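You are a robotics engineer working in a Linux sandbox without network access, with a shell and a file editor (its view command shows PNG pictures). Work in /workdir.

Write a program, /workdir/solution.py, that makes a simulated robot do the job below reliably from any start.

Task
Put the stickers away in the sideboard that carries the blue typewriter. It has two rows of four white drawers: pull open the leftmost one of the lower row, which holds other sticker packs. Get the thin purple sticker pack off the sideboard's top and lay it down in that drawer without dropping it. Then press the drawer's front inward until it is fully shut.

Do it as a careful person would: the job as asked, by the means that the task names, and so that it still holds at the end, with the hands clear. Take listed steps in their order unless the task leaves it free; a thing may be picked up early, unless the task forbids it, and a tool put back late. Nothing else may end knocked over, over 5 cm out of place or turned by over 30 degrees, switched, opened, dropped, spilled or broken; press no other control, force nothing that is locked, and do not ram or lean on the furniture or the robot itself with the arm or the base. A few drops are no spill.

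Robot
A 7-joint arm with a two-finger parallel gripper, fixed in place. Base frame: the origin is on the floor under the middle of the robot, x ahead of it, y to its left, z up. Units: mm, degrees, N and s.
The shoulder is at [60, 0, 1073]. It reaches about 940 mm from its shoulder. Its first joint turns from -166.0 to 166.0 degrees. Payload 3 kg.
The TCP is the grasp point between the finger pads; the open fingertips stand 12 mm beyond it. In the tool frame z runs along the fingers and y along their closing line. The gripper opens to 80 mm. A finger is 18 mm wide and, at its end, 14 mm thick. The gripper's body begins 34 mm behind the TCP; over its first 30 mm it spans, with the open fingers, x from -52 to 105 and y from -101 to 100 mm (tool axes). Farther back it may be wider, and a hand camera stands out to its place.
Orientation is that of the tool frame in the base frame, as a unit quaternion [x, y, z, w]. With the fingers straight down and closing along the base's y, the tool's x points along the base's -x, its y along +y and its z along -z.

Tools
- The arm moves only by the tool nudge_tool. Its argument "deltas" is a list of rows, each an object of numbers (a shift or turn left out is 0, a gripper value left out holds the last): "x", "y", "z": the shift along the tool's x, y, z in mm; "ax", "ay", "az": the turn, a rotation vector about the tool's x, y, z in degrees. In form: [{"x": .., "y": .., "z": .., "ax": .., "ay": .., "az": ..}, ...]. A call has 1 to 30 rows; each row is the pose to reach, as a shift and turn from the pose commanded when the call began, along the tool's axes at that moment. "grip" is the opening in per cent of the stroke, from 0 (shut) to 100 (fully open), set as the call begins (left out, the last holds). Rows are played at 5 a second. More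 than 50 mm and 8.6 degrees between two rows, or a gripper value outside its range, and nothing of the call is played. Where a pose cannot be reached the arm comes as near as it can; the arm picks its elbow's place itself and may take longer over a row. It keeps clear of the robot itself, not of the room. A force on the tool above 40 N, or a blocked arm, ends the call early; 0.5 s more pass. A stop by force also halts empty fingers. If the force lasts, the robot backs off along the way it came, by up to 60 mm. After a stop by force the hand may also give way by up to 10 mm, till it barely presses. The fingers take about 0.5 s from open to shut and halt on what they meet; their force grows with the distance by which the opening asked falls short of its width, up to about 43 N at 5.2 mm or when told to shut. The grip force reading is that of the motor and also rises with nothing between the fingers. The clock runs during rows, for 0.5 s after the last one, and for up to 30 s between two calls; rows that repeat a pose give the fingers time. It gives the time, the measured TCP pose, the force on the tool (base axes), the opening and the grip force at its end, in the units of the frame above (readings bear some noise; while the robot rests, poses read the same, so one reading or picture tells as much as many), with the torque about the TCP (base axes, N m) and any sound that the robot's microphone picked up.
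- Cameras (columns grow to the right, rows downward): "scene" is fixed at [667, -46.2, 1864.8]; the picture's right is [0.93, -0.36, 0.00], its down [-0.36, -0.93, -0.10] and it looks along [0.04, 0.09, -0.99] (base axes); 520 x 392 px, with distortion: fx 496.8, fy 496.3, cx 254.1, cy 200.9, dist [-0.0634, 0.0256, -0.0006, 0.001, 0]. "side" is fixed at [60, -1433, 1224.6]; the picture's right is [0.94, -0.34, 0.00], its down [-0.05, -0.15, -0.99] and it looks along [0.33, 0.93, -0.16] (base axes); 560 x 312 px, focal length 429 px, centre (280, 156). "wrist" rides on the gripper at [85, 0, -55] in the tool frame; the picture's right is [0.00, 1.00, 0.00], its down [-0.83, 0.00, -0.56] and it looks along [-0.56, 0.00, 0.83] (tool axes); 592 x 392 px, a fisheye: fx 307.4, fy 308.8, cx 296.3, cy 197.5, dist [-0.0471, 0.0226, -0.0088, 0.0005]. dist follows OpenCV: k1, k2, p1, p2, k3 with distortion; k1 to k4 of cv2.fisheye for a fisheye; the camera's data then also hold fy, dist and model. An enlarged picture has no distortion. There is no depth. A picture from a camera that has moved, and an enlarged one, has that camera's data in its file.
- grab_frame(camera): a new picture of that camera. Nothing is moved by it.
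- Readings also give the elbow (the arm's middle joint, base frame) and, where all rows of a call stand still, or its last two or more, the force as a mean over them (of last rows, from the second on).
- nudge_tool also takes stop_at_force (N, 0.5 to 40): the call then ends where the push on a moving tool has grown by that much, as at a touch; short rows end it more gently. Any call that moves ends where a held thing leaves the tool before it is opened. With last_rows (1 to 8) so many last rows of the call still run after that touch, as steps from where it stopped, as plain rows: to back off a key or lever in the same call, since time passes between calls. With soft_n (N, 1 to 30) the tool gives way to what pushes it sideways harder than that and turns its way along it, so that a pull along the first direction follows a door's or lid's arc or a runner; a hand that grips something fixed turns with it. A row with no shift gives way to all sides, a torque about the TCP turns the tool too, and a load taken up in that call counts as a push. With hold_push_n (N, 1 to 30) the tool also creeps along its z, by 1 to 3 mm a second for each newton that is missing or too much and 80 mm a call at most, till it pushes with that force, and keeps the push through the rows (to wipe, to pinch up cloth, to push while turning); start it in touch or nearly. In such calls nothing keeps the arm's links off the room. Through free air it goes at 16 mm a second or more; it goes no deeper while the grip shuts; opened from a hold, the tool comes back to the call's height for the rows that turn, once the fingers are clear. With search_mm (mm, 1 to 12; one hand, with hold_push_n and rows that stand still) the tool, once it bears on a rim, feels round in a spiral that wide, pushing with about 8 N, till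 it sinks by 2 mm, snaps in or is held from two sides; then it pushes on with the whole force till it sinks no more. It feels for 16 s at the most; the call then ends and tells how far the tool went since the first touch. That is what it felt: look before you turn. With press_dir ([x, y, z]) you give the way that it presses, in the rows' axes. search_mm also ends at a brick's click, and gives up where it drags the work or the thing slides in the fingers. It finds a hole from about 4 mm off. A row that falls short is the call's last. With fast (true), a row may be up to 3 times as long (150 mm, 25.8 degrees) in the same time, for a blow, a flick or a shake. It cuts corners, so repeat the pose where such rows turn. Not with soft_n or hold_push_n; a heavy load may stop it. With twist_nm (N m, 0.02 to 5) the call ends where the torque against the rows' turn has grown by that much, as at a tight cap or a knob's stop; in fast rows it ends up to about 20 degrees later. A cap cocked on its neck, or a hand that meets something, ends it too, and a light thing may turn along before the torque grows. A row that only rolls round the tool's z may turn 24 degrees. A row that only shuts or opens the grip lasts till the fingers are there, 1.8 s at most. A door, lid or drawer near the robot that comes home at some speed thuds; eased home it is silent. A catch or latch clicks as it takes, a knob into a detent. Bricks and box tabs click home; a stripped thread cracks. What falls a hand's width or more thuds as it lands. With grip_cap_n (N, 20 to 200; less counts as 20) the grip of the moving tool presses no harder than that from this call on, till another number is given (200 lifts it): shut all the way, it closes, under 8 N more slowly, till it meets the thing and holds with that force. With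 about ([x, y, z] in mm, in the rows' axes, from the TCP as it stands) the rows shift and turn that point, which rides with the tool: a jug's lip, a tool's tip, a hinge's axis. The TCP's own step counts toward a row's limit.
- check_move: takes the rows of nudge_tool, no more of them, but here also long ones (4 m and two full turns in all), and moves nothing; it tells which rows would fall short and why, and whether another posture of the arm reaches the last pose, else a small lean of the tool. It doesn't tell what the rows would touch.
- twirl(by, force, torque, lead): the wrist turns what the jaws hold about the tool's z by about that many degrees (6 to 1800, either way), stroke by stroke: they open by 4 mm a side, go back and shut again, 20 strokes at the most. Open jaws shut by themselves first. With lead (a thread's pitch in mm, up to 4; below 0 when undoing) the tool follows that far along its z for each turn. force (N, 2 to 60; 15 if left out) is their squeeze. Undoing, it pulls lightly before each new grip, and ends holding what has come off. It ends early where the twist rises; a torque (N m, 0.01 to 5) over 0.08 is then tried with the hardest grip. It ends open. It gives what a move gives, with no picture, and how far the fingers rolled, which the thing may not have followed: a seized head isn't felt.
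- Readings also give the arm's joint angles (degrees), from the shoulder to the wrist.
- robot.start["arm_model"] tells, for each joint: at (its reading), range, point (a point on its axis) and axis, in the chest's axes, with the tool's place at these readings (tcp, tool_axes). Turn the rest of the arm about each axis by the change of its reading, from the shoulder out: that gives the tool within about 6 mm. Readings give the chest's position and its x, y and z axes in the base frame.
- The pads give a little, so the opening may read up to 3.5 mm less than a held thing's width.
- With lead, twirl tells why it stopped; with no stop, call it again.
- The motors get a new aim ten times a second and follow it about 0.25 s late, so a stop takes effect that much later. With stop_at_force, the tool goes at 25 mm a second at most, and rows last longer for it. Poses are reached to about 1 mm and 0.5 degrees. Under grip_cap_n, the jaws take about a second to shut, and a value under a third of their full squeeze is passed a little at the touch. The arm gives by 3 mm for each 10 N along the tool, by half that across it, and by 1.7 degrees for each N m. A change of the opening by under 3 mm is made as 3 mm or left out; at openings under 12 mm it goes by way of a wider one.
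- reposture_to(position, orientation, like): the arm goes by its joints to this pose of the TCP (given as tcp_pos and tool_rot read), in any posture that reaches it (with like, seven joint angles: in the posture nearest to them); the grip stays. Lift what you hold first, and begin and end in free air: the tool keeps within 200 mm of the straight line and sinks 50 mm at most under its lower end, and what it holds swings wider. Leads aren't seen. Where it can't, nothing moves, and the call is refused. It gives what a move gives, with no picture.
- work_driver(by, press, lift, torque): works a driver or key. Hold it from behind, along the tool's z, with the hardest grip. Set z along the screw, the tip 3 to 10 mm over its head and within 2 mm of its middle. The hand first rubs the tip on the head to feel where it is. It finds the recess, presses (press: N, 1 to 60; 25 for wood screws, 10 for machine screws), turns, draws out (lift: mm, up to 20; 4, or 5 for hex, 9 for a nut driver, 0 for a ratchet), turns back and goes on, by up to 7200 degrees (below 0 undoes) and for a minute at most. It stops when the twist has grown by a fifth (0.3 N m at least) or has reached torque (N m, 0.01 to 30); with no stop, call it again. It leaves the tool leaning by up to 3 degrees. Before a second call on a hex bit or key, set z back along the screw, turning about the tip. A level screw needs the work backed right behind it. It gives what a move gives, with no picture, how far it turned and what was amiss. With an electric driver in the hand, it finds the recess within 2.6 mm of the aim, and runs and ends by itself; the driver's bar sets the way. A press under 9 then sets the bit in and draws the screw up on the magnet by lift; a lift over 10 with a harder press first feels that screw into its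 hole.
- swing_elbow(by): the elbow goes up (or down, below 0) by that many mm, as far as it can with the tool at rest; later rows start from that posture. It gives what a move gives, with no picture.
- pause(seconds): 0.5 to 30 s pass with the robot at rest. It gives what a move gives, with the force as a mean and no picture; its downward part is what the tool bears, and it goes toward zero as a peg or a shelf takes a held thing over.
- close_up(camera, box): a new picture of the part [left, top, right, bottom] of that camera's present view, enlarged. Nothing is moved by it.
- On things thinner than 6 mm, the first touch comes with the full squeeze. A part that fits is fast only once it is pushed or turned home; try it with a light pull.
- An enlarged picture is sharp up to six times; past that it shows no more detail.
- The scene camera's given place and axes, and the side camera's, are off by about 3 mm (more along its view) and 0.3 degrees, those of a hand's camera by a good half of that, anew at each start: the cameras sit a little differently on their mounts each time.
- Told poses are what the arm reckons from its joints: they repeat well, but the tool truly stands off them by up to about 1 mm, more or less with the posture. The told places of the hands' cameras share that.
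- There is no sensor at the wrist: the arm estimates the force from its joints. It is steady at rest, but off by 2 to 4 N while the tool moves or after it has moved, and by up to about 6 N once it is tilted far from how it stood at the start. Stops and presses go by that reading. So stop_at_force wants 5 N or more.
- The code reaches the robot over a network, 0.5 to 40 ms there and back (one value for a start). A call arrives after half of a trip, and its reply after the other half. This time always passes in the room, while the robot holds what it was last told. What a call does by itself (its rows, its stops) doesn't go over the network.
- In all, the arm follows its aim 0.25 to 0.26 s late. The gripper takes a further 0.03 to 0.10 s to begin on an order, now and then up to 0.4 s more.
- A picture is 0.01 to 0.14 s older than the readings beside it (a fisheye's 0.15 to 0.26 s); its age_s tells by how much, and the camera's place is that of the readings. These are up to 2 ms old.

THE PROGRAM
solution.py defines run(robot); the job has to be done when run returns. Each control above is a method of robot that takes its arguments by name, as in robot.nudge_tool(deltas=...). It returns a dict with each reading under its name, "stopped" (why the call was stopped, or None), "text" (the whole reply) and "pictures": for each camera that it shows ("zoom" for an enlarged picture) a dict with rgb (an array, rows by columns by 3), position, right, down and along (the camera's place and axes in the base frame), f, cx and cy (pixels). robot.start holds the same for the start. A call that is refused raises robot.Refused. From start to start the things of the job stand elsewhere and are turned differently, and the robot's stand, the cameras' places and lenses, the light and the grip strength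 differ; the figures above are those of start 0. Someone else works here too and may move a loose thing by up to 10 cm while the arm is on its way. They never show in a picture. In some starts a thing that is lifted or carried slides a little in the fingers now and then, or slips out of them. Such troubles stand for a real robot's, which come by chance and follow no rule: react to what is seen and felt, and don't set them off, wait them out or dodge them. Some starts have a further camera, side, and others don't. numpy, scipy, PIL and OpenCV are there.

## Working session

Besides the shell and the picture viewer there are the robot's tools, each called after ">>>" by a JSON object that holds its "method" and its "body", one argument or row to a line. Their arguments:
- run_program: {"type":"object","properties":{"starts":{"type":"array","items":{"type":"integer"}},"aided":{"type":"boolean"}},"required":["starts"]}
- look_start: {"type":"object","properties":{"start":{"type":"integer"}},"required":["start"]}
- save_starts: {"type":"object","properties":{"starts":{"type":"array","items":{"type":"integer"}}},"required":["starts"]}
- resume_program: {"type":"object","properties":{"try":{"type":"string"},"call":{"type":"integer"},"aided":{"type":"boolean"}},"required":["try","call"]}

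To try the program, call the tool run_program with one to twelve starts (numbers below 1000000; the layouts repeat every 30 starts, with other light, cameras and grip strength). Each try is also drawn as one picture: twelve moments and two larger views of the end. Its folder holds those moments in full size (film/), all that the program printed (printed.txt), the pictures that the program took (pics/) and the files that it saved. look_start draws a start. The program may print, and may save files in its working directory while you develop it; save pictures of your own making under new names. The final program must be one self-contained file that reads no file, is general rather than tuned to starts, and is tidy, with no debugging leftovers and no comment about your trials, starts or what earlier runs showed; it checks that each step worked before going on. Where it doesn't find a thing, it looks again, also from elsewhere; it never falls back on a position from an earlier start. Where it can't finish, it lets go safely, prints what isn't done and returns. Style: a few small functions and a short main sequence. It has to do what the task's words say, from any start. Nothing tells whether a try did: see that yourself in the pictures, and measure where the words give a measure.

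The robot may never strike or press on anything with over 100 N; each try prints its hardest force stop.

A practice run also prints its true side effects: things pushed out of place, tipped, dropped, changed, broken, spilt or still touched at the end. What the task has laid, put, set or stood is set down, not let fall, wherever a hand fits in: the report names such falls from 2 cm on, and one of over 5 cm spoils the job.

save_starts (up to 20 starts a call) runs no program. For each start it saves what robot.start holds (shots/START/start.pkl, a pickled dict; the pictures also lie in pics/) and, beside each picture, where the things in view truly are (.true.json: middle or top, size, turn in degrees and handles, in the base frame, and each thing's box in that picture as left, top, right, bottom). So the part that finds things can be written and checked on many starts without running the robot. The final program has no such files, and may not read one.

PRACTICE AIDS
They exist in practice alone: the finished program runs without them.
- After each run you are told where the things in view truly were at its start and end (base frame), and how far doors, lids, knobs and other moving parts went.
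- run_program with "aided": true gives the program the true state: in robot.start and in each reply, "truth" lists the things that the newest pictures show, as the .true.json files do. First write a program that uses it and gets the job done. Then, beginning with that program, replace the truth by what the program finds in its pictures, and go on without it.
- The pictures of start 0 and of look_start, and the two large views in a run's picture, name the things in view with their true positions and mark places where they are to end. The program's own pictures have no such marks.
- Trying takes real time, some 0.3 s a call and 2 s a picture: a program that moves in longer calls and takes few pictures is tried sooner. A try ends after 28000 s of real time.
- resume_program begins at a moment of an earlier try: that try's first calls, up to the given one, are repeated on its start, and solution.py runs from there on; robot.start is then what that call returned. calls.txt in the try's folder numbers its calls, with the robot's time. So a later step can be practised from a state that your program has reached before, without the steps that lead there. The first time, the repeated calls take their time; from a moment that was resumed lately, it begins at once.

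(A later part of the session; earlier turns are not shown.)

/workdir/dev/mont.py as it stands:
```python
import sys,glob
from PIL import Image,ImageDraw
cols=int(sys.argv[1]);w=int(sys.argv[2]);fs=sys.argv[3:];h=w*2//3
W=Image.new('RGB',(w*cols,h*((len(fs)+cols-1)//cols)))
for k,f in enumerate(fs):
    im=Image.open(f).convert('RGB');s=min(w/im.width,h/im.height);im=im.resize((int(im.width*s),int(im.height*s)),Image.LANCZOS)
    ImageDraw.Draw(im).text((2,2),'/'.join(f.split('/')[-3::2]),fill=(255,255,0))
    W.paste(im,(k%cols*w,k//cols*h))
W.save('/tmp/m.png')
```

>>> {"method": "run_program", "body": {
  "starts": [320,321,322,323,324,325,326,327,328,329]
}}

```text
start 320: the program ran to its end; ended at 133 s after 67 calls; force stops 0; side effects: none; picture: runs/033_start320/film.png
truly, at the start (base frame, mm): typewriter sideboard first lower drawer middle [860.0, 323.0, 635.0], slid to 0.0 (shut 0.0, open 260.0); sticker pack middle [860.0, 1.0, 952.0], turned -5.0 degrees; space bar middle [791.0, 360.0, 984.0], slid to -0.0 (shut 0.0, open 8.0); letter m key middle [810.0, 304.0, 992.0], slid to -0.0 (shut 0.0, open 9.0); letter n key middle [810.0, 326.0, 992.0], slid to -0.0 (shut 0.0, open 9.0); letter b key middle [810.0, 349.0, 992.0], slid to -0.0 (shut 0.0, open 9.0); letter v key middle [810.0, 371.0, 992.0], slid to -0.0 (shut 0.0, open 9.0); letter c key middle [810.0, 394.0, 992.0], slid to -0.0 (shut 0.0, open 9.0); letter k key middle [831.0, 292.0, 1001.0], slid to -0.0 (shut 0.0, open 9.0); letter l key middle [831.0, 270.0, 1001.0], slid to -0.0 (shut 0.0, open 9.0); letter j key middle [831.0, 315.0, 1001.0], slid to -0.0 (shut 0.0, open 9.0); letter h key middle [831.0, 337.0, 1001.0], slid to -0.0 (shut 0.0, open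 9.0); letter x key middle [810.0, 416.0, 992.0], slid to -0.0 (shut 0.0, open 9.0); letter g key middle [831.0, 360.0, 1001.0], slid to -0.0 (shut 0.0, open 9.0)
truly, at the end (base frame, mm): typewriter sideboard first lower drawer middle [860.0, 323.0, 635.0], slid to -0.0 (shut 0.0, open 260.0); sticker pack middle [890.0, 385.0, 592.0], turned 91.0 degrees; typewriter sideboard first upper drawer middle [860.0, 323.0, 813.0], slid to 0.0 (shut 0.0, open 260.0); space bar middle [791.0, 360.0, 984.0], slid to -0.0 (shut 0.0, open 8.0); letter n key middle [810.0, 326.0, 992.0], slid to -0.0 (shut 0.0, open 9.0); letter m key middle [810.0, 304.0, 992.0], slid to -0.0 (shut 0.0, open 9.0); letter b key middle [810.0, 349.0, 992.0], slid to -0.0 (shut 0.0, open 9.0); letter v key middle [810.0, 371.0, 992.0], slid to -0.0 (shut 0.0, open 9.0); letter c key middle [810.0, 394.0, 992.0], slid to -0.0 (shut 0.0, open 9.0); letter x key middle [810.0, 416.0, 992.0], slid to -0.0 (shut 0.0, open 9.0); letter z key middle [810.0, 439.0, 992.0], slid to -0.0 (shut 0.0, open 9.0); letter j key middle [831.0, 315.0, 1001.0], slid to -0.0 (shut 0.0, open 9.0); letter h key middle [831.0, 337.0, 1001.0], slid to -0.0 (shut 0.0, open 9.0); letter k key middle [831.0, 292.0, 1001.0], slid to -0.0 (shut 0.0, open 9.0); letter g key middle [831.0, 360.0, 1001.0], slid to -0.0 (shut 0.0, open 9.0); letter l key middle [831.0, 270.0, 1001.0], slid to -0.0 (shut 0.0, open 9.0)
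truly, parts that move: typewriter sideboard first lower drawer slides from 0 (shut) to 260 (open) mm: 0 at the start, 0 to 260 on the way, -0 at the end; space bar slides from 0 (shut) to 8 (open) mm: -0 at the start, -0 to -0 on the way, -0 at the end; letter m key slides from 0 (shut) to 9 (open) mm: -0 at the start, -0 to -0 on the way, -0 at the end; letter n key slides from 0 (shut) to 9 (open) mm: -0 at the start, -0 to -0 on the way, -0 at the end; letter b key slides from 0 (shut) to 9 (open) mm: -0 at the start, -0 to -0 on the way, -0 at the end; letter v key slides from 0 (shut) to 9 (open) mm: -0 at the start, -0 to -0 on the way, -0 at the end; letter c key slides from 0 (shut) to 9 (open) mm: -0 at the start, -0 to -0 on the way, -0 at the end; letter k key slides from 0 (shut) to 9 (open) mm: -0 at the start, -0 to -0 on the way, -0 at the end

start 321: the program ran to its end; ended at 133 s after 67 calls; force stops 0; side effects: none; picture: runs/033_start321/film.png
truly, at the start (base frame, mm): typewriter sideboard first lower drawer middle [860.0, 323.0, 635.0], slid to 0.0 (shut 0.0, open 260.0); sticker pack middle [860.0, -130.0, 952.0], turned -5.0 degrees
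truly, at the end (base frame, mm): typewriter sideboard first lower drawer middle [860.0, 323.0, 635.0], slid to -0.0 (shut 0.0, open 260.0); sticker pack middle [889.0, 383.0, 592.0], turned 90.0 degrees; typewriter sideboard first upper drawer middle [860.0, 323.0, 813.0], slid to 0.0 (shut 0.0, open 260.0); space bar middle [791.0, 360.0, 984.0], slid to -0.0 (shut 0.0, open 8.0); letter n key middle [810.0, 326.0, 992.0], slid to -0.0 (shut 0.0, open 9.0); letter m key middle [810.0, 304.0, 992.0], slid to -0.0 (shut 0.0, open 9.0); letter b key middle [810.0, 349.0, 992.0], slid to -0.0 (shut 0.0, open 9.0); letter v key middle [810.0, 371.0, 992.0], slid to -0.0 (shut 0.0, open 9.0); letter c key middle [810.0, 394.0, 992.0], slid to -0.0 (shut 0.0, open 9.0); letter x key middle [810.0, 416.0, 992.0], slid to -0.0 (shut 0.0, open 9.0); letter z key middle [810.0, 439.0, 992.0], slid to -0.0 (shut 0.0, open 9.0); letter j key middle [831.0, 315.0, 1001.0], slid to -0.0 (shut 0.0, open 9.0); letter h key middle [831.0, 337.0, 1001.0], slid to -0.0 (shut 0.0, open 9.0); letter k key middle [831.0, 292.0, 1001.0], slid to -0.0 (shut 0.0, open 9.0); letter g key middle [831.0, 360.0, 1001.0], slid to -0.0 (shut 0.0, open 9.0); letter l key middle [831.0, 270.0, 1001.0], slid to -0.0 (shut 0.0, open 9.0)
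truly, parts that move: typewriter sideboard first lower drawer slides from 0 (shut) to 260 (open) mm: 0 at the start, 0 to 260 on the way, -0 at the end; space bar slides from 0 (shut) to 8 (open) mm: -0 at the start, -0 to -0 on the way, -0 at the end; letter m key slides from 0 (shut) to 9 (open) mm: -0 at the start, -0 to -0 on the way, -0 at the end; letter n key slides from 0 (shut) to 9 (open) mm: -0 at the start, -0 to -0 on the way, -0 at the end; letter b key slides from 0 (shut) to 9 (open) mm: -0 at the start, -0 to -0 on the way, -0 at the end; letter v key slides from 0 (shut) to 9 (open) mm: -0 at the start, -0 to -0 on the way, -0 at the end; letter c key slides from 0 (shut) to 9 (open) mm: -0 at the start, -0 to -0 on the way, -0 at the end; letter k key slides from 0 (shut) to 9 (open) mm: -0 at the start, -0 to -0 on the way, -0 at the end

start 322: the program ran to its end; ended at 130 s after 67 calls; force stops 0; side effects: none; picture: runs/033_start322/film.png
truly, at the start (base frame, mm): typewriter sideboard first lower drawer middle [860.0, 323.0, 635.0], slid to 0.0 (shut 0.0, open 260.0); sticker pack middle [778.0, -30.0, 952.0], turned -5.0 degrees
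truly, at the end (base frame, mm): typewriter sideboard first lower drawer middle [860.0, 323.0, 635.0], slid to -0.0 (shut 0.0, open 260.0); sticker pack middle [891.0, 382.0, 592.0], turned 93.0 degrees; typewriter sideboard first upper drawer middle [860.0, 323.0, 813.0], slid to 0.0 (shut 0.0, open 260.0); space bar middle [791.0, 360.0, 984.0], slid to -0.0 (shut 0.0, open 8.0); letter n key middle [810.0, 326.0, 992.0], slid to -0.0 (shut 0.0, open 9.0); letter m key middle [810.0, 304.0, 992.0], slid to -0.0 (shut 0.0, open 9.0); letter b key middle [810.0, 349.0, 992.0], slid to -0.0 (shut 0.0, open 9.0); letter v key middle [810.0, 371.0, 992.0], slid to -0.0 (shut 0.0, open 9.0); letter c key middle [810.0, 394.0, 992.0], slid to -0.0 (shut 0.0, open 9.0); letter x key middle [810.0, 416.0, 992.0], slid to -0.0 (shut 0.0, open 9.0); letter j key middle [831.0, 315.0, 1001.0], slid to -0.0 (shut 0.0, open 9.0); letter z key middle [810.0, 439.0, 992.0], slid to -0.0 (shut 0.0, open 9.0); letter h key middle [831.0, 337.0, 1001.0], slid to -0.0 (shut 0.0, open 9.0); letter k key middle [831.0, 292.0, 1001.0], slid to -0.0 (shut 0.0, open 9.0); letter g key middle [831.0, 360.0, 1001.0], slid to -0.0 (shut 0.0, open 9.0); letter l key middle [831.0, 270.0, 1001.0], slid to -0.0 (shut 0.0, open 9.0)
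truly, parts that move: typewriter sideboard first lower drawer slides from 0 (shut) to 260 (open) mm: 0 at the start, 0 to 260 on the way, -0 at the end; space bar slides from 0 (shut) to 8 (open) mm: -0 at the start, -0 to -0 on the way, -0 at the end; letter m key slides from 0 (shut) to 9 (open) mm: -0 at the start, -0 to -0 on the way, -0 at the end; letter n key slides from 0 (shut) to 9 (open) mm: -0 at the start, -0 to -0 on the way, -0 at the end; letter b key slides from 0 (shut) to 9 (open) mm: -0 at the start, -0 to -0 on the way, -0 at the end; letter v key slides from 0 (shut) to 9 (open) mm: -0 at the start, -0 to -0 on the way, -0 at the end; letter c key slides from 0 (shut) to 9 (open) mm: -0 at the start, -0 to -0 on the way, -0 at the end; letter k key slides from 0 (shut) to 9 (open) mm: -0 at the start, -0 to -0 on the way, -0 at the end

start 323: the program ran to its end; ended at 130 s after 67 calls; force stops 0; side effects: none; picture: runs/033_start323/film.png
truly, at the start (base frame, mm): typewriter sideboard first lower drawer middle [860.0, 373.0, 635.0], slid to 0.0 (shut 0.0, open 260.0); sticker pack middle [860.0, -93.0, 952.0], turned -5.0 degrees
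truly, at the end (base frame, mm): typewriter sideboard first lower drawer middle [860.0, 373.0, 635.0], slid to -0.0 (shut 0.0, open 260.0); sticker pack middle [887.0, 433.0, 592.0], turned 87.0 degrees; typewriter sideboard first upper drawer middle [860.0, 373.0, 813.0], slid to 0.0 (shut 0.0, open 260.0); space bar middle [791.0, 410.0, 984.0], slid to -0.0 (shut 0.0, open 8.0); letter n key middle [810.0, 376.0, 992.0], slid to -0.0 (shut 0.0, open 9.0); letter m key middle [810.0, 354.0, 992.0], slid to -0.0 (shut 0.0, open 9.0); letter b key middle [810.0, 399.0, 992.0], slid to -0.0 (shut 0.0, open 9.0); letter v key middle [810.0, 421.0, 992.0], slid to -0.0 (shut 0.0, open 9.0); letter c key middle [810.0, 444.0, 992.0], slid to -0.0 (shut 0.0, open 9.0); letter x key middle [810.0, 466.0, 992.0], slid to -0.0 (shut 0.0, open 9.0); letter z key middle [810.0, 489.0, 992.0], slid to -0.0 (shut 0.0, open 9.0); letter j key middle [831.0, 365.0, 1001.0], slid to -0.0 (shut 0.0, open 9.0); letter h key middle [831.0, 387.0, 1001.0], slid to -0.0 (shut 0.0, open 9.0); letter k key middle [831.0, 342.0, 1001.0], slid to -0.0 (shut 0.0, open 9.0); letter g key middle [831.0, 410.0, 1001.0], slid to -0.0 (shut 0.0, open 9.0); letter l key middle [831.0, 320.0, 1001.0], slid to -0.0 (shut 0.0, open 9.0)
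truly, parts that move: typewriter sideboard first lower drawer slides from 0 (shut) to 260 (open) mm: 0 at the start, 0 to 259.8 on the way, -0 at the end; space bar slides from 0 (shut) to 8 (open) mm: -0 at the start, -0 to -0 on the way, -0 at the end; letter m key slides from 0 (shut) to 9 (open) mm: -0 at the start, -0 to -0 on the way, -0 at the end; letter n key slides from 0 (shut) to 9 (open) mm: -0 at the start, -0 to -0 on the way, -0 at the end; letter b key slides from 0 (shut) to 9 (open) mm: -0 at the start, -0 to -0 on the way, -0 at the end; letter v key slides from 0 (shut) to 9 (open) mm: -0 at the start, -0 to -0 on the way, -0 at the end; letter c key slides from 0 (shut) to 9 (open) mm: -0 at the start, -0 to -0 on the way, -0 at the end; letter k key slides from 0 (shut) to 9 (open) mm: -0 at the start, -0 to -0 on the way, -0 at the end

start 324: the program ran to its end; ended at 135 s after 68 calls; force stops 0; side effects: none; picture: runs/033_start324/film.png
truly, at the start (base frame, mm): typewriter sideboard first lower drawer middle [837.0, -379.0, 635.0], slid to 0.0 (shut 0.0, open 260.0); sticker pack middle [560.0, -602.0, 952.0], turned -50.0 degrees
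truly, at the end (base frame, mm): typewriter sideboard first lower drawer middle [837.0, -379.0, 635.0], slid to -0.0 (shut 0.0, open 260.0); sticker pack middle [901.0, -356.0, 592.0], turned 46.0 degrees; typewriter sideboard first upper drawer middle [837.0, -379.0, 813.0], slid to 0.0 (shut 0.0, open 260.0); space bar middle [814.0, -305.0, 984.0], slid to -0.0 (shut 0.0, open 8.0); letter n key middle [804.0, -342.0, 992.0], slid to -0.0 (shut 0.0, open 9.0); letter m key middle [788.0, -358.0, 992.0], slid to -0.0 (shut 0.0, open 9.0); letter b key middle [819.0, -326.0, 992.0], slid to -0.0 (shut 0.0, open 9.0); letter v key middle [835.0, -310.0, 992.0], slid to -0.0 (shut 0.0, open 9.0); letter c key middle [851.0, -294.0, 992.0], slid to -0.0 (shut 0.0, open 9.0); letter x key middle [867.0, -278.0, 992.0], slid to -0.0 (shut 0.0, open 9.0); letter z key middle [883.0, -262.0, 992.0], slid to -0.0 (shut 0.0, open 9.0); letter j key middle [810.0, -365.0, 1001.0], slid to -0.0 (shut 0.0, open 9.0); letter h key middle [826.0, -349.0, 1001.0], slid to -0.0 (shut 0.0, open 9.0); letter k key middle [795.0, -381.0, 1001.0], slid to -0.0 (shut 0.0, open 9.0); letter g key middle [842.0, -333.0, 1001.0], slid to -0.0 (shut 0.0, open 9.0); letter l key middle [779.0, -397.0, 1001.0], slid to -0.0 (shut 0.0, open 9.0)
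truly, parts that move: typewriter sideboard first lower drawer slides from 0 (shut) to 260 (open) mm: 0 at the start, 0 to 260 on the way, -0 at the end; space bar slides from 0 (shut) to 8 (open) mm: -0 at the start, -0 to -0 on the way, -0 at the end; letter m key slides from 0 (shut) to 9 (open) mm: -0 at the start, -0 to -0 on the way, -0 at the end; letter n key slides from 0 (shut) to 9 (open) mm: -0 at the start, -0 to -0 on the way, -0 at the end; letter b key slides from 0 (shut) to 9 (open) mm: -0 at the start, -0 to -0 on the way, -0 at the end; letter v key slides from 0 (shut) to 9 (open) mm: -0 at the start, -0 to -0 on the way, -0 at the end; letter c key slides from 0 (shut) to 9 (open) mm: -0 at the start, -0 to -0 on the way, -0 at the end; letter k key slides from 0 (shut) to 9 (open) mm: -0 at the start, -0 to -0 on the way, -0 at the end

start 325: the program ran to its end; ended at 140 s after 76 calls; force stops 0; side effects: none; picture: runs/033_start325/film.png
truly, at the start (base frame, mm): typewriter sideboard first lower drawer middle [860.0, 323.0, 635.0], slid to 0.0 (shut 0.0, open 260.0); sticker pack middle [860.0, -141.0, 952.0], turned -5.0 degrees
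truly, at the end (base frame, mm): typewriter sideboard first lower drawer middle [860.0, 323.0, 635.0], slid to -0.0 (shut 0.0, open 260.0); sticker pack middle [889.0, 382.0, 592.0], turned 89.0 degrees; typewriter sideboard first upper drawer middle [860.0, 323.0, 813.0], slid to 0.0 (shut 0.0, open 260.0); space bar middle [791.0, 360.0, 984.0], slid to -0.0 (shut 0.0, open 8.0); letter v key middle [810.0, 371.0, 992.0], slid to -0.0 (shut 0.0, open 9.0); letter c key middle [810.0, 394.0, 992.0], slid to -0.0 (shut 0.0, open 9.0); letter z key middle [810.0, 439.0, 992.0], slid to -0.0 (shut 0.0, open 9.0); letter j key middle [831.0, 315.0, 1001.0], slid to -0.0 (shut 0.0, open 9.0); letter k key middle [831.0, 292.0, 1001.0], slid to -0.0 (shut 0.0, open 9.0); letter g key middle [831.0, 360.0, 1001.0], slid to -0.0 (shut 0.0, open 9.0); letter l key middle [831.0, 270.0, 1001.0], slid to -0.0 (shut 0.0, open 9.0); letter f key middle [831.0, 382.0, 1001.0], slid to -0.0 (shut 0.0, open 9.0); letter d key middle [831.0, 405.0, 1001.0], slid to -0.0 (shut 0.0, open 9.0); letter s key middle [831.0, 427.0, 1001.0], slid to -0.0 (shut 0.0, open 9.0); letter u key middle [852.0, 326.0, 1010.0], slid to -0.0 (shut 0.0, open 9.0); letter i key middle [852.0, 304.0, 1010.0], slid to -0.0 (shut 0.0, open 9.0)
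truly, parts that move: typewriter sideboard first lower drawer slides from 0 (shut) to 260 (open) mm: 0 at the start, 0 to 260 on the way, -0 at the end; space bar slides from 0 (shut) to 8 (open) mm: -0 at the start, -0 to -0 on the way, -0 at the end; letter v key slides from 0 (shut) to 9 (open) mm: -0 at the start, -0 to -0 on the way, -0 at the end; letter c key slides from 0 (shut) to 9 (open) mm: -0 at the start, -0 to -0 on the way, -0 at the end; letter k key slides from 0 (shut) to 9 (open) mm: -0 at the start, -0 to -0 on the way, -0 at the end; letter l key slides from 0 (shut) to 9 (open) mm: -0 at the start, -0 to -0 on the way, -0 at the end; letter j key slides from 0 (shut) to 9 (open) mm: -0 at the start, -0 to -0 on the way, -0 at the end; letter h key slides from 0 (shut) to 9 (open) mm: -0 at the start, -0 to -0 on the way, -0 at the end

start 326: the program ran to its end; ended at 132 s after 67 calls; force stops 0; side effects: none; picture: runs/033_start326/film.png
truly, at the start (base frame, mm): typewriter sideboard first lower drawer middle [810.0, 273.0, 635.0], slid to 0.0 (shut 0.0, open 260.0); sticker pack middle [810.0, -175.0, 952.0], turned -5.0 degrees; letter l key middle [781.0, 220.0, 1001.0], slid to -0.0 (shut 0.0, open 9.0); letter p key middle [802.0, 209.0, 1010.0], slid to -0.0 (shut 0.0, open 9.0); letter m key middle [760.0, 254.0, 992.0], slid to -0.0 (shut 0.0, open 9.0); letter k key middle [781.0, 242.0, 1001.0], slid to -0.0 (shut 0.0, open 9.0); letter o key middle [802.0, 231.0, 1010.0], slid to -0.0 (shut 0.0, open 9.0); digit 0 key middle [823.0, 220.0, 1019.0], slid to -0.0 (shut 0.0, open 9.0); letter j key middle [781.0, 265.0, 1001.0], slid to -0.0 (shut 0.0, open 9.0); letter n key middle [760.0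, 276.0, 992.0], slid to -0.0 (shut 0.0, open 9.0); letter i key middle [802.0, 254.0, 1010.0], slid to -0.0 (shut 0.0, open 9.0); digit 9 key middle [823.0, 242.0, 1019.0], slid to -0.0 (shut 0.0, open 9.0)
truly, at the end (base frame, mm): typewriter sideboard first lower drawer middle [810.0, 273.0, 635.0], slid to 0.0 (shut 0.0, open 260.0); sticker pack middle [837.0, 333.0, 592.0], turned 88.0 degrees; typewriter sideboard first upper drawer middle [810.0, 273.0, 813.0], slid to 0.0 (shut 0.0, open 260.0); space bar middle [741.0, 310.0, 984.0], slid to -0.0 (shut 0.0, open 8.0); letter n key middle [760.0, 276.0, 992.0], slid to -0.0 (shut 0.0, open 9.0); letter m key middle [760.0, 254.0, 992.0], slid to -0.0 (shut 0.0, open 9.0); letter b key middle [760.0, 299.0, 992.0], slid to -0.0 (shut 0.0, open 9.0); letter v key middle [760.0, 321.0, 992.0], slid to -0.0 (shut 0.0, open 9.0); letter c key middle [760.0, 344.0, 992.0], slid to -0.0 (shut 0.0, open 9.0); letter x key middle [760.0, 366.0, 992.0], slid to -0.0 (shut 0.0, open 9.0); letter z key middle [760.0, 389.0, 992.0], slid to -0.0 (shut 0.0, open 9.0); letter j key middle [781.0, 265.0, 1001.0], slid to -0.0 (shut 0.0, open 9.0); letter h key middle [781.0, 287.0, 1001.0], slid to -0.0 (shut 0.0, open 9.0); letter k key middle [781.0, 242.0, 1001.0], slid to -0.0 (shut 0.0, open 9.0); letter g key middle [781.0, 310.0, 1001.0], slid to -0.0 (shut 0.0, open 9.0); letter l key middle [781.0, 220.0, 1001.0], slid to -0.0 (shut 0.0, open 9.0)
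truly, parts that move: typewriter sideboard first lower drawer slides from 0 (shut) to 260 (open) mm: 0 at the start, 0 to 260 on the way, 0 at the end; letter l key slides from 0 (shut) to 9 (open) mm: -0 at the start, -0 to -0 on the way, -0 at the end; letter p key slides from 0 (shut) to 9 (open) mm: -0 at the start, -0 to -0 on the way, -0 at the end; letter m key slides from 0 (shut) to 9 (open) mm: -0 at the start, -0 to -0 on the way, -0 at the end; letter k key slides from 0 (shut) to 9 (open) mm: -0 at the start, -0 to -0 on the way, -0 at the end; letter o key slides from 0 (shut) to 9 (open) mm: -0 at the start, -0 to -0 on the way, -0 at the end; digit 0 key slides from 0 (shut) to 9 (open) mm: -0 at the start, -0 to -0 on the way, -0 at the end; letter j key slides from 0 (shut) to 9 (open) mm: -0 at the start, -0 to -0 on the way, -0 at the end

start 327: the program ran to its end; ended at 132 s after 67 calls; force stops 0; side effects: none; picture: runs/033_start327/film.png
truly, at the start (base frame, mm): typewriter sideboard first lower drawer middle [860.0, 323.0, 635.0], slid to 0.0 (shut 0.0, open 260.0); sticker pack middle [760.0, -30.0, 952.0], turned -5.0 degrees; letter m key middle [810.0, 304.0, 992.0], slid to -0.0 (shut 0.0, open 9.0); space bar middle [791.0, 360.0, 984.0], slid to -0.0 (shut 0.0, open 8.0); letter n key middle [810.0, 326.0, 992.0], slid to -0.0 (shut 0.0, open 9.0); letter l key middle [831.0, 270.0, 1001.0], slid to -0.0 (shut 0.0, open 9.0); letter k key middle [831.0, 292.0, 1001.0], slid to -0.0 (shut 0.0, open 9.0); letter b key middle [810.0, 349.0, 992.0], slid to -0.0 (shut 0.0, open 9.0); letter j key middle [831.0, 315.0, 1001.0], slid to -0.0 (shut 0.0, open 9.0); letter p key middle [852.0, 259.0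, 1010.0], slid to -0.0 (shut 0.0, open 9.0); letter v key middle [810.0, 371.0, 992.0], slid to -0.0 (shut 0.0, open 9.0); letter h key middle [831.0, 337.0, 1001.0], slid to -0.0 (shut 0.0, open 9.0); letter o key middle [852.0, 281.0, 1010.0], slid to -0.0 (shut 0.0, open 9.0); letter i key middle [852.0, 304.0, 1010.0], slid to -0.0 (shut 0.0, open 9.0); letter g key middle [831.0, 360.0, 1001.0], slid to -0.0 (shut 0.0, open 9.0); letter c key middle [810.0, 394.0, 992.0], slid to -0.0 (shut 0.0, open 9.0)
truly, at the end (base frame, mm): typewriter sideboard first lower drawer middle [860.0, 323.0, 635.0], slid to -0.0 (shut 0.0, open 260.0); sticker pack middle [888.0, 380.0, 592.0], turned 89.0 degrees; typewriter sideboard first upper drawer middle [860.0, 323.0, 813.0], slid to 0.0 (shut 0.0, open 260.0); space bar middle [791.0, 360.0, 984.0], slid to -0.0 (shut 0.0, open 8.0); letter n key middle [810.0, 326.0, 992.0], slid to -0.0 (shut 0.0, open 9.0); letter m key middle [810.0, 304.0, 992.0], slid to -0.0 (shut 0.0, open 9.0); letter b key middle [810.0, 349.0, 992.0], slid to -0.0 (shut 0.0, open 9.0); letter v key middle [810.0, 371.0, 992.0], slid to -0.0 (shut 0.0, open 9.0); letter c key middle [810.0, 394.0, 992.0], slid to -0.0 (shut 0.0, open 9.0); letter x key middle [810.0, 416.0, 992.0], slid to -0.0 (shut 0.0, open 9.0); letter j key middle [831.0, 315.0, 1001.0], slid to -0.0 (shut 0.0, open 9.0); letter h key middle [831.0, 337.0, 1001.0], slid to -0.0 (shut 0.0, open 9.0); letter z key middle [810.0, 439.0, 992.0], slid to -0.0 (shut 0.0, open 9.0); letter k key middle [831.0, 292.0, 1001.0], slid to -0.0 (shut 0.0, open 9.0); letter g key middle [831.0, 360.0, 1001.0], slid to -0.0 (shut 0.0, open 9.0); letter l key middle [831.0, 270.0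, 1001.0], slid to -0.0 (shut 0.0, open 9.0)
truly, parts that move: typewriter sideboard first lower drawer slides from 0 (shut) to 260 (open) mm: 0 at the start, 0 to 259.9 on the way, -0 at the end; letter m key slides from 0 (shut) to 9 (open) mm: -0 at the start, -0 to -0 on the way, -0 at the end; space bar slides from 0 (shut) to 8 (open) mm: -0 at the start, -0 to -0 on the way, -0 at the end; letter n key slides from 0 (shut) to 9 (open) mm: -0 at the start, -0 to -0 on the way, -0 at the end; letter l key slides from 0 (shut) to 9 (open) mm: -0 at the start, -0 to -0 on the way, -0 at the end; letter k key slides from 0 (shut) to 9 (open) mm: -0 at the start, -0 to -0 on the way, -0 at the end; letter b key slides from 0 (shut) to 9 (open) mm: -0 at the start, -0 to -0 on the way, -0 at the end; letter j key slides from 0 (shut) to 9 (open) mm: -0 at the start, -0 to -0 on the way, -0 at the end

start 328: the program ran to its end; ended at 140 s after 75 calls; force stops 0; side effects: none; picture: runs/033_start328/film.png
truly, at the start (base frame, mm): typewriter sideboard first lower drawer middle [810.0, 373.0, 635.0], slid to 0.0 (shut 0.0, open 260.0); sticker pack middle [810.0, -69.0, 952.0], turned -5.0 degrees
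truly, at the end (base frame, mm): typewriter sideboard first lower drawer middle [810.0, 373.0, 635.0], slid to -0.0 (shut 0.0, open 260.0); sticker pack middle [854.0, 428.0, 592.0], turned 85.0 degrees; typewriter sideboard first upper drawer middle [810.0, 373.0, 813.0], slid to 0.0 (shut 0.0, open 260.0); space bar middle [741.0, 410.0, 984.0], slid to -0.0 (shut 0.0, open 8.0); letter n key middle [760.0, 376.0, 992.0], slid to -0.0 (shut 0.0, open 9.0); letter m key middle [760.0, 354.0, 992.0], slid to -0.0 (shut 0.0, open 9.0); letter b key middle [760.0, 399.0, 992.0], slid to -0.0 (shut 0.0, open 9.0); letter v key middle [760.0, 421.0, 992.0], slid to -0.0 (shut 0.0, open 9.0); letter c key middle [760.0, 444.0, 992.0], slid to -0.0 (shut 0.0, open 9.0); letter x key middle [760.0, 466.0, 992.0], slid to -0.0 (shut 0.0, open 9.0); letter z key middle [760.0, 489.0, 992.0], slid to -0.0 (shut 0.0, open 9.0); letter j key middle [781.0, 365.0, 1001.0], slid to -0.0 (shut 0.0, open 9.0); letter h key middle [781.0, 387.0, 1001.0], slid to -0.0 (shut 0.0, open 9.0); letter k key middle [781.0, 342.0, 1001.0], slid to -0.0 (shut 0.0, open 9.0); letter g key middle [781.0, 410.0, 1001.0], slid to -0.0 (shut 0.0, open 9.0); letter l key middle [781.0, 320.0, 1001.0], slid to -0.0 (shut 0.0, open 9.0)
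truly, parts that move: typewriter sideboard first lower drawer slides from 0 (shut) to 260 (open) mm: 0 at the start, 0 to 260 on the way, -0 at the end; space bar slides from 0 (shut) to 8 (open) mm: -0 at the start, -0 to -0 on the way, -0 at the end; letter m key slides from 0 (shut) to 9 (open) mm: -0 at the start, -0 to -0 on the way, -0 at the end; letter n key slides from 0 (shut) to 9 (open) mm: -0 at the start, -0 to -0 on the way, -0 at the end; letter b key slides from 0 (shut) to 9 (open) mm: -0 at the start, -0 to -0 on the way, -0 at the end; letter v key slides from 0 (shut) to 9 (open) mm: -0 at the start, -0 to -0 on the way, -0 at the end; letter c key slides from 0 (shut) to 9 (open) mm: -0 at the start, -0 to -0 on the way, -0 at the end; letter k key slides from 0 (shut) to 9 (open) mm: -0 at the start, -0 to -0 on the way, -0 at the end

start 329: the program ran to its end; ended at 130 s after 67 calls; force stops 0; side effects: none; picture: runs/033_start329/film.png
truly, at the start (base frame, mm): typewriter sideboard first lower drawer middle [860.0, 273.0, 635.0], slid to 0.0 (shut 0.0, open 260.0); sticker pack middle [802.0, -80.0, 952.0], turned -5.0 degrees
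truly, at the end (base frame, mm): typewriter sideboard first lower drawer middle [860.0, 273.0, 635.0], slid to -0.0 (shut 0.0, open 260.0); sticker pack middle [888.0, 336.0, 592.0], turned 89.0 degrees; typewriter sideboard first upper drawer middle [860.0, 273.0, 813.0], slid to 0.0 (shut 0.0, open 260.0); space bar middle [791.0, 310.0, 984.0], slid to -0.0 (shut 0.0, open 8.0); letter n key middle [810.0, 276.0, 992.0], slid to -0.0 (shut 0.0, open 9.0); letter m key middle [810.0, 254.0, 992.0], slid to -0.0 (shut 0.0, open 9.0); letter b key middle [810.0, 299.0, 992.0], slid to -0.0 (shut 0.0, open 9.0); letter v key middle [810.0, 321.0, 992.0], slid to -0.0 (shut 0.0, open 9.0); letter c key middle [810.0, 344.0, 992.0], slid to -0.0 (shut 0.0, open 9.0); letter x key middle [810.0, 366.0, 992.0], slid to -0.0 (shut 0.0, open 9.0); letter z key middle [810.0, 389.0, 992.0], slid to -0.0 (shut 0.0, open 9.0); letter j key middle [831.0, 265.0, 1001.0], slid to -0.0 (shut 0.0, open 9.0); letter h key middle [831.0, 287.0, 1001.0], slid to -0.0 (shut 0.0, open 9.0); letter k key middle [831.0, 242.0, 1001.0], slid to -0.0 (shut 0.0, open 9.0); letter g key middle [831.0, 310.0, 1001.0], slid to -0.0 (shut 0.0, open 9.0); letter l key middle [831.0, 220.0, 1001.0], slid to -0.0 (shut 0.0, open 9.0)
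truly, parts that move: typewriter sideboard first lower drawer slides from 0 (shut) to 260 (open) mm: 0 at the start, 0 to 260 on the way, -0 at the end; space bar slides from 0 (shut) to 8 (open) mm: -0 at the start, -0 to -0 on the way, -0 at the end; letter m key slides from 0 (shut) to 9 (open) mm: -0 at the start, -0 to -0 on the way, -0 at the end; letter n key slides from 0 (shut) to 9 (open) mm: -0 at the start, -0 to -0 on the way, -0 at the end; letter b key slides from 0 (shut) to 9 (open) mm: -0 at the start, -0 to -0 on the way, -0 at the end; letter v key slides from 0 (shut) to 9 (open) mm: -0 at the start, -0 to -0 on the way, -0 at the end; letter c key slides from 0 (shut) to 9 (open) mm: -0 at the start, -0 to -0 on the way, -0 at the end; letter k key slides from 0 (shut) to 9 (open) mm: -0 at the start, -0 to -0 on the way, -0 at the end
```

```bash
cd /workdir; fs=""; for d in runs/033_start32*; do echo "$d printed: $(wc -c < $d/printed.txt)"; fs="$fs $(ls $d/pics/*_wrist.png | tail -1)"; done; python3 dev/mont.py 4 400 $fs; cmp solution.py runs/033_start329/solution.py && echo "solution.py is the tested file"; grep -nE "open\(|pickle|truth|imwrite" solution.py
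```

```text
runs/033_start320 printed: 0
runs/033_start321 printed: 0
runs/033_start322 printed: 0
runs/033_start323 printed: 0
runs/033_start324 printed: 0
runs/033_start325 printed: 0
runs/033_start326 printed: 0
runs/033_start327 printed: 0
runs/033_start328 printed: 0
runs/033_start329 printed: 0
solution.py is the tested file
```

View /tmp/m.png

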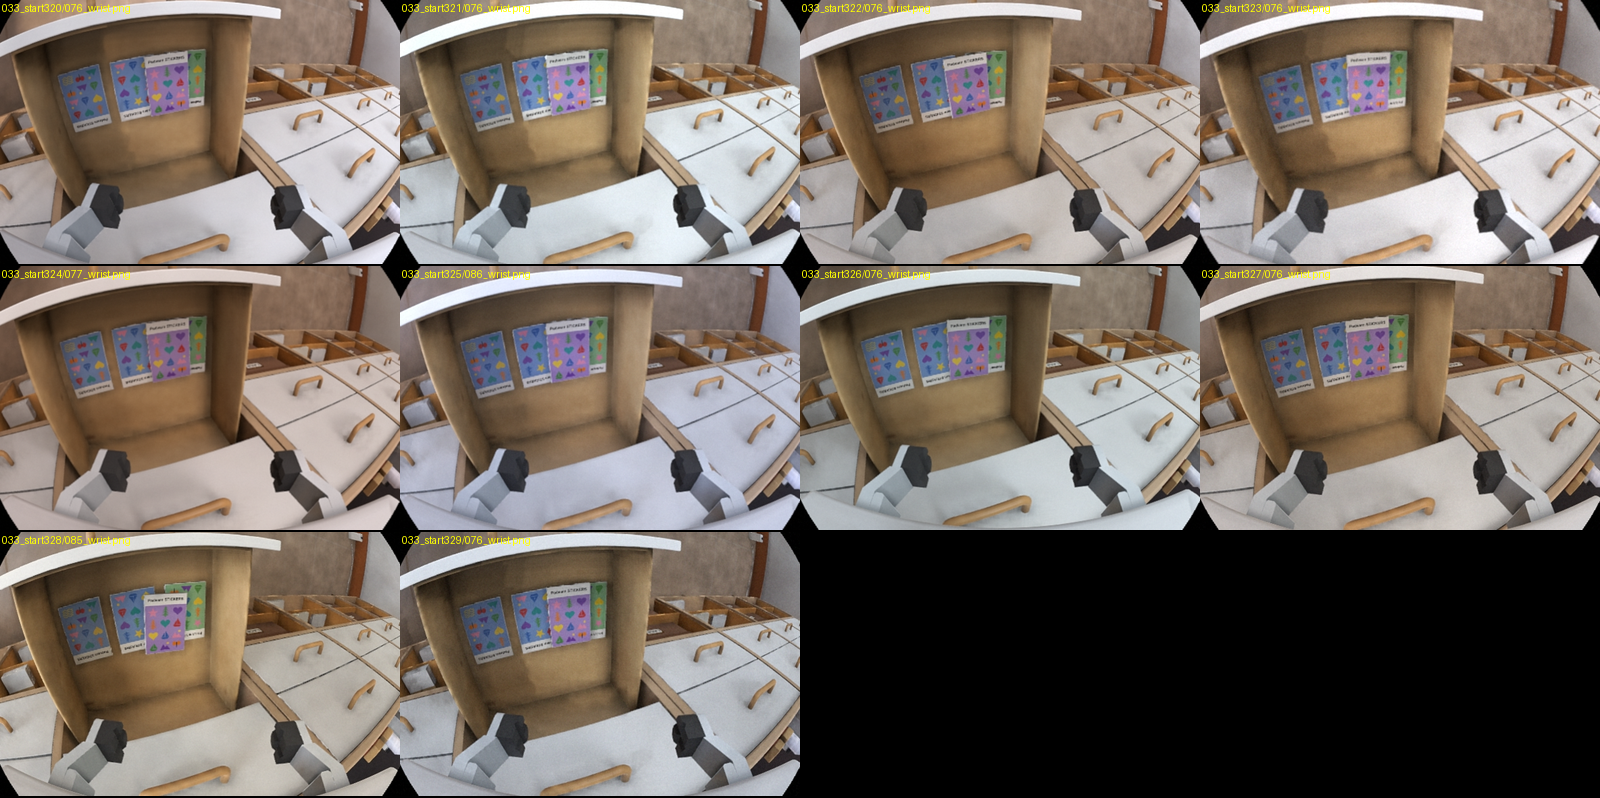

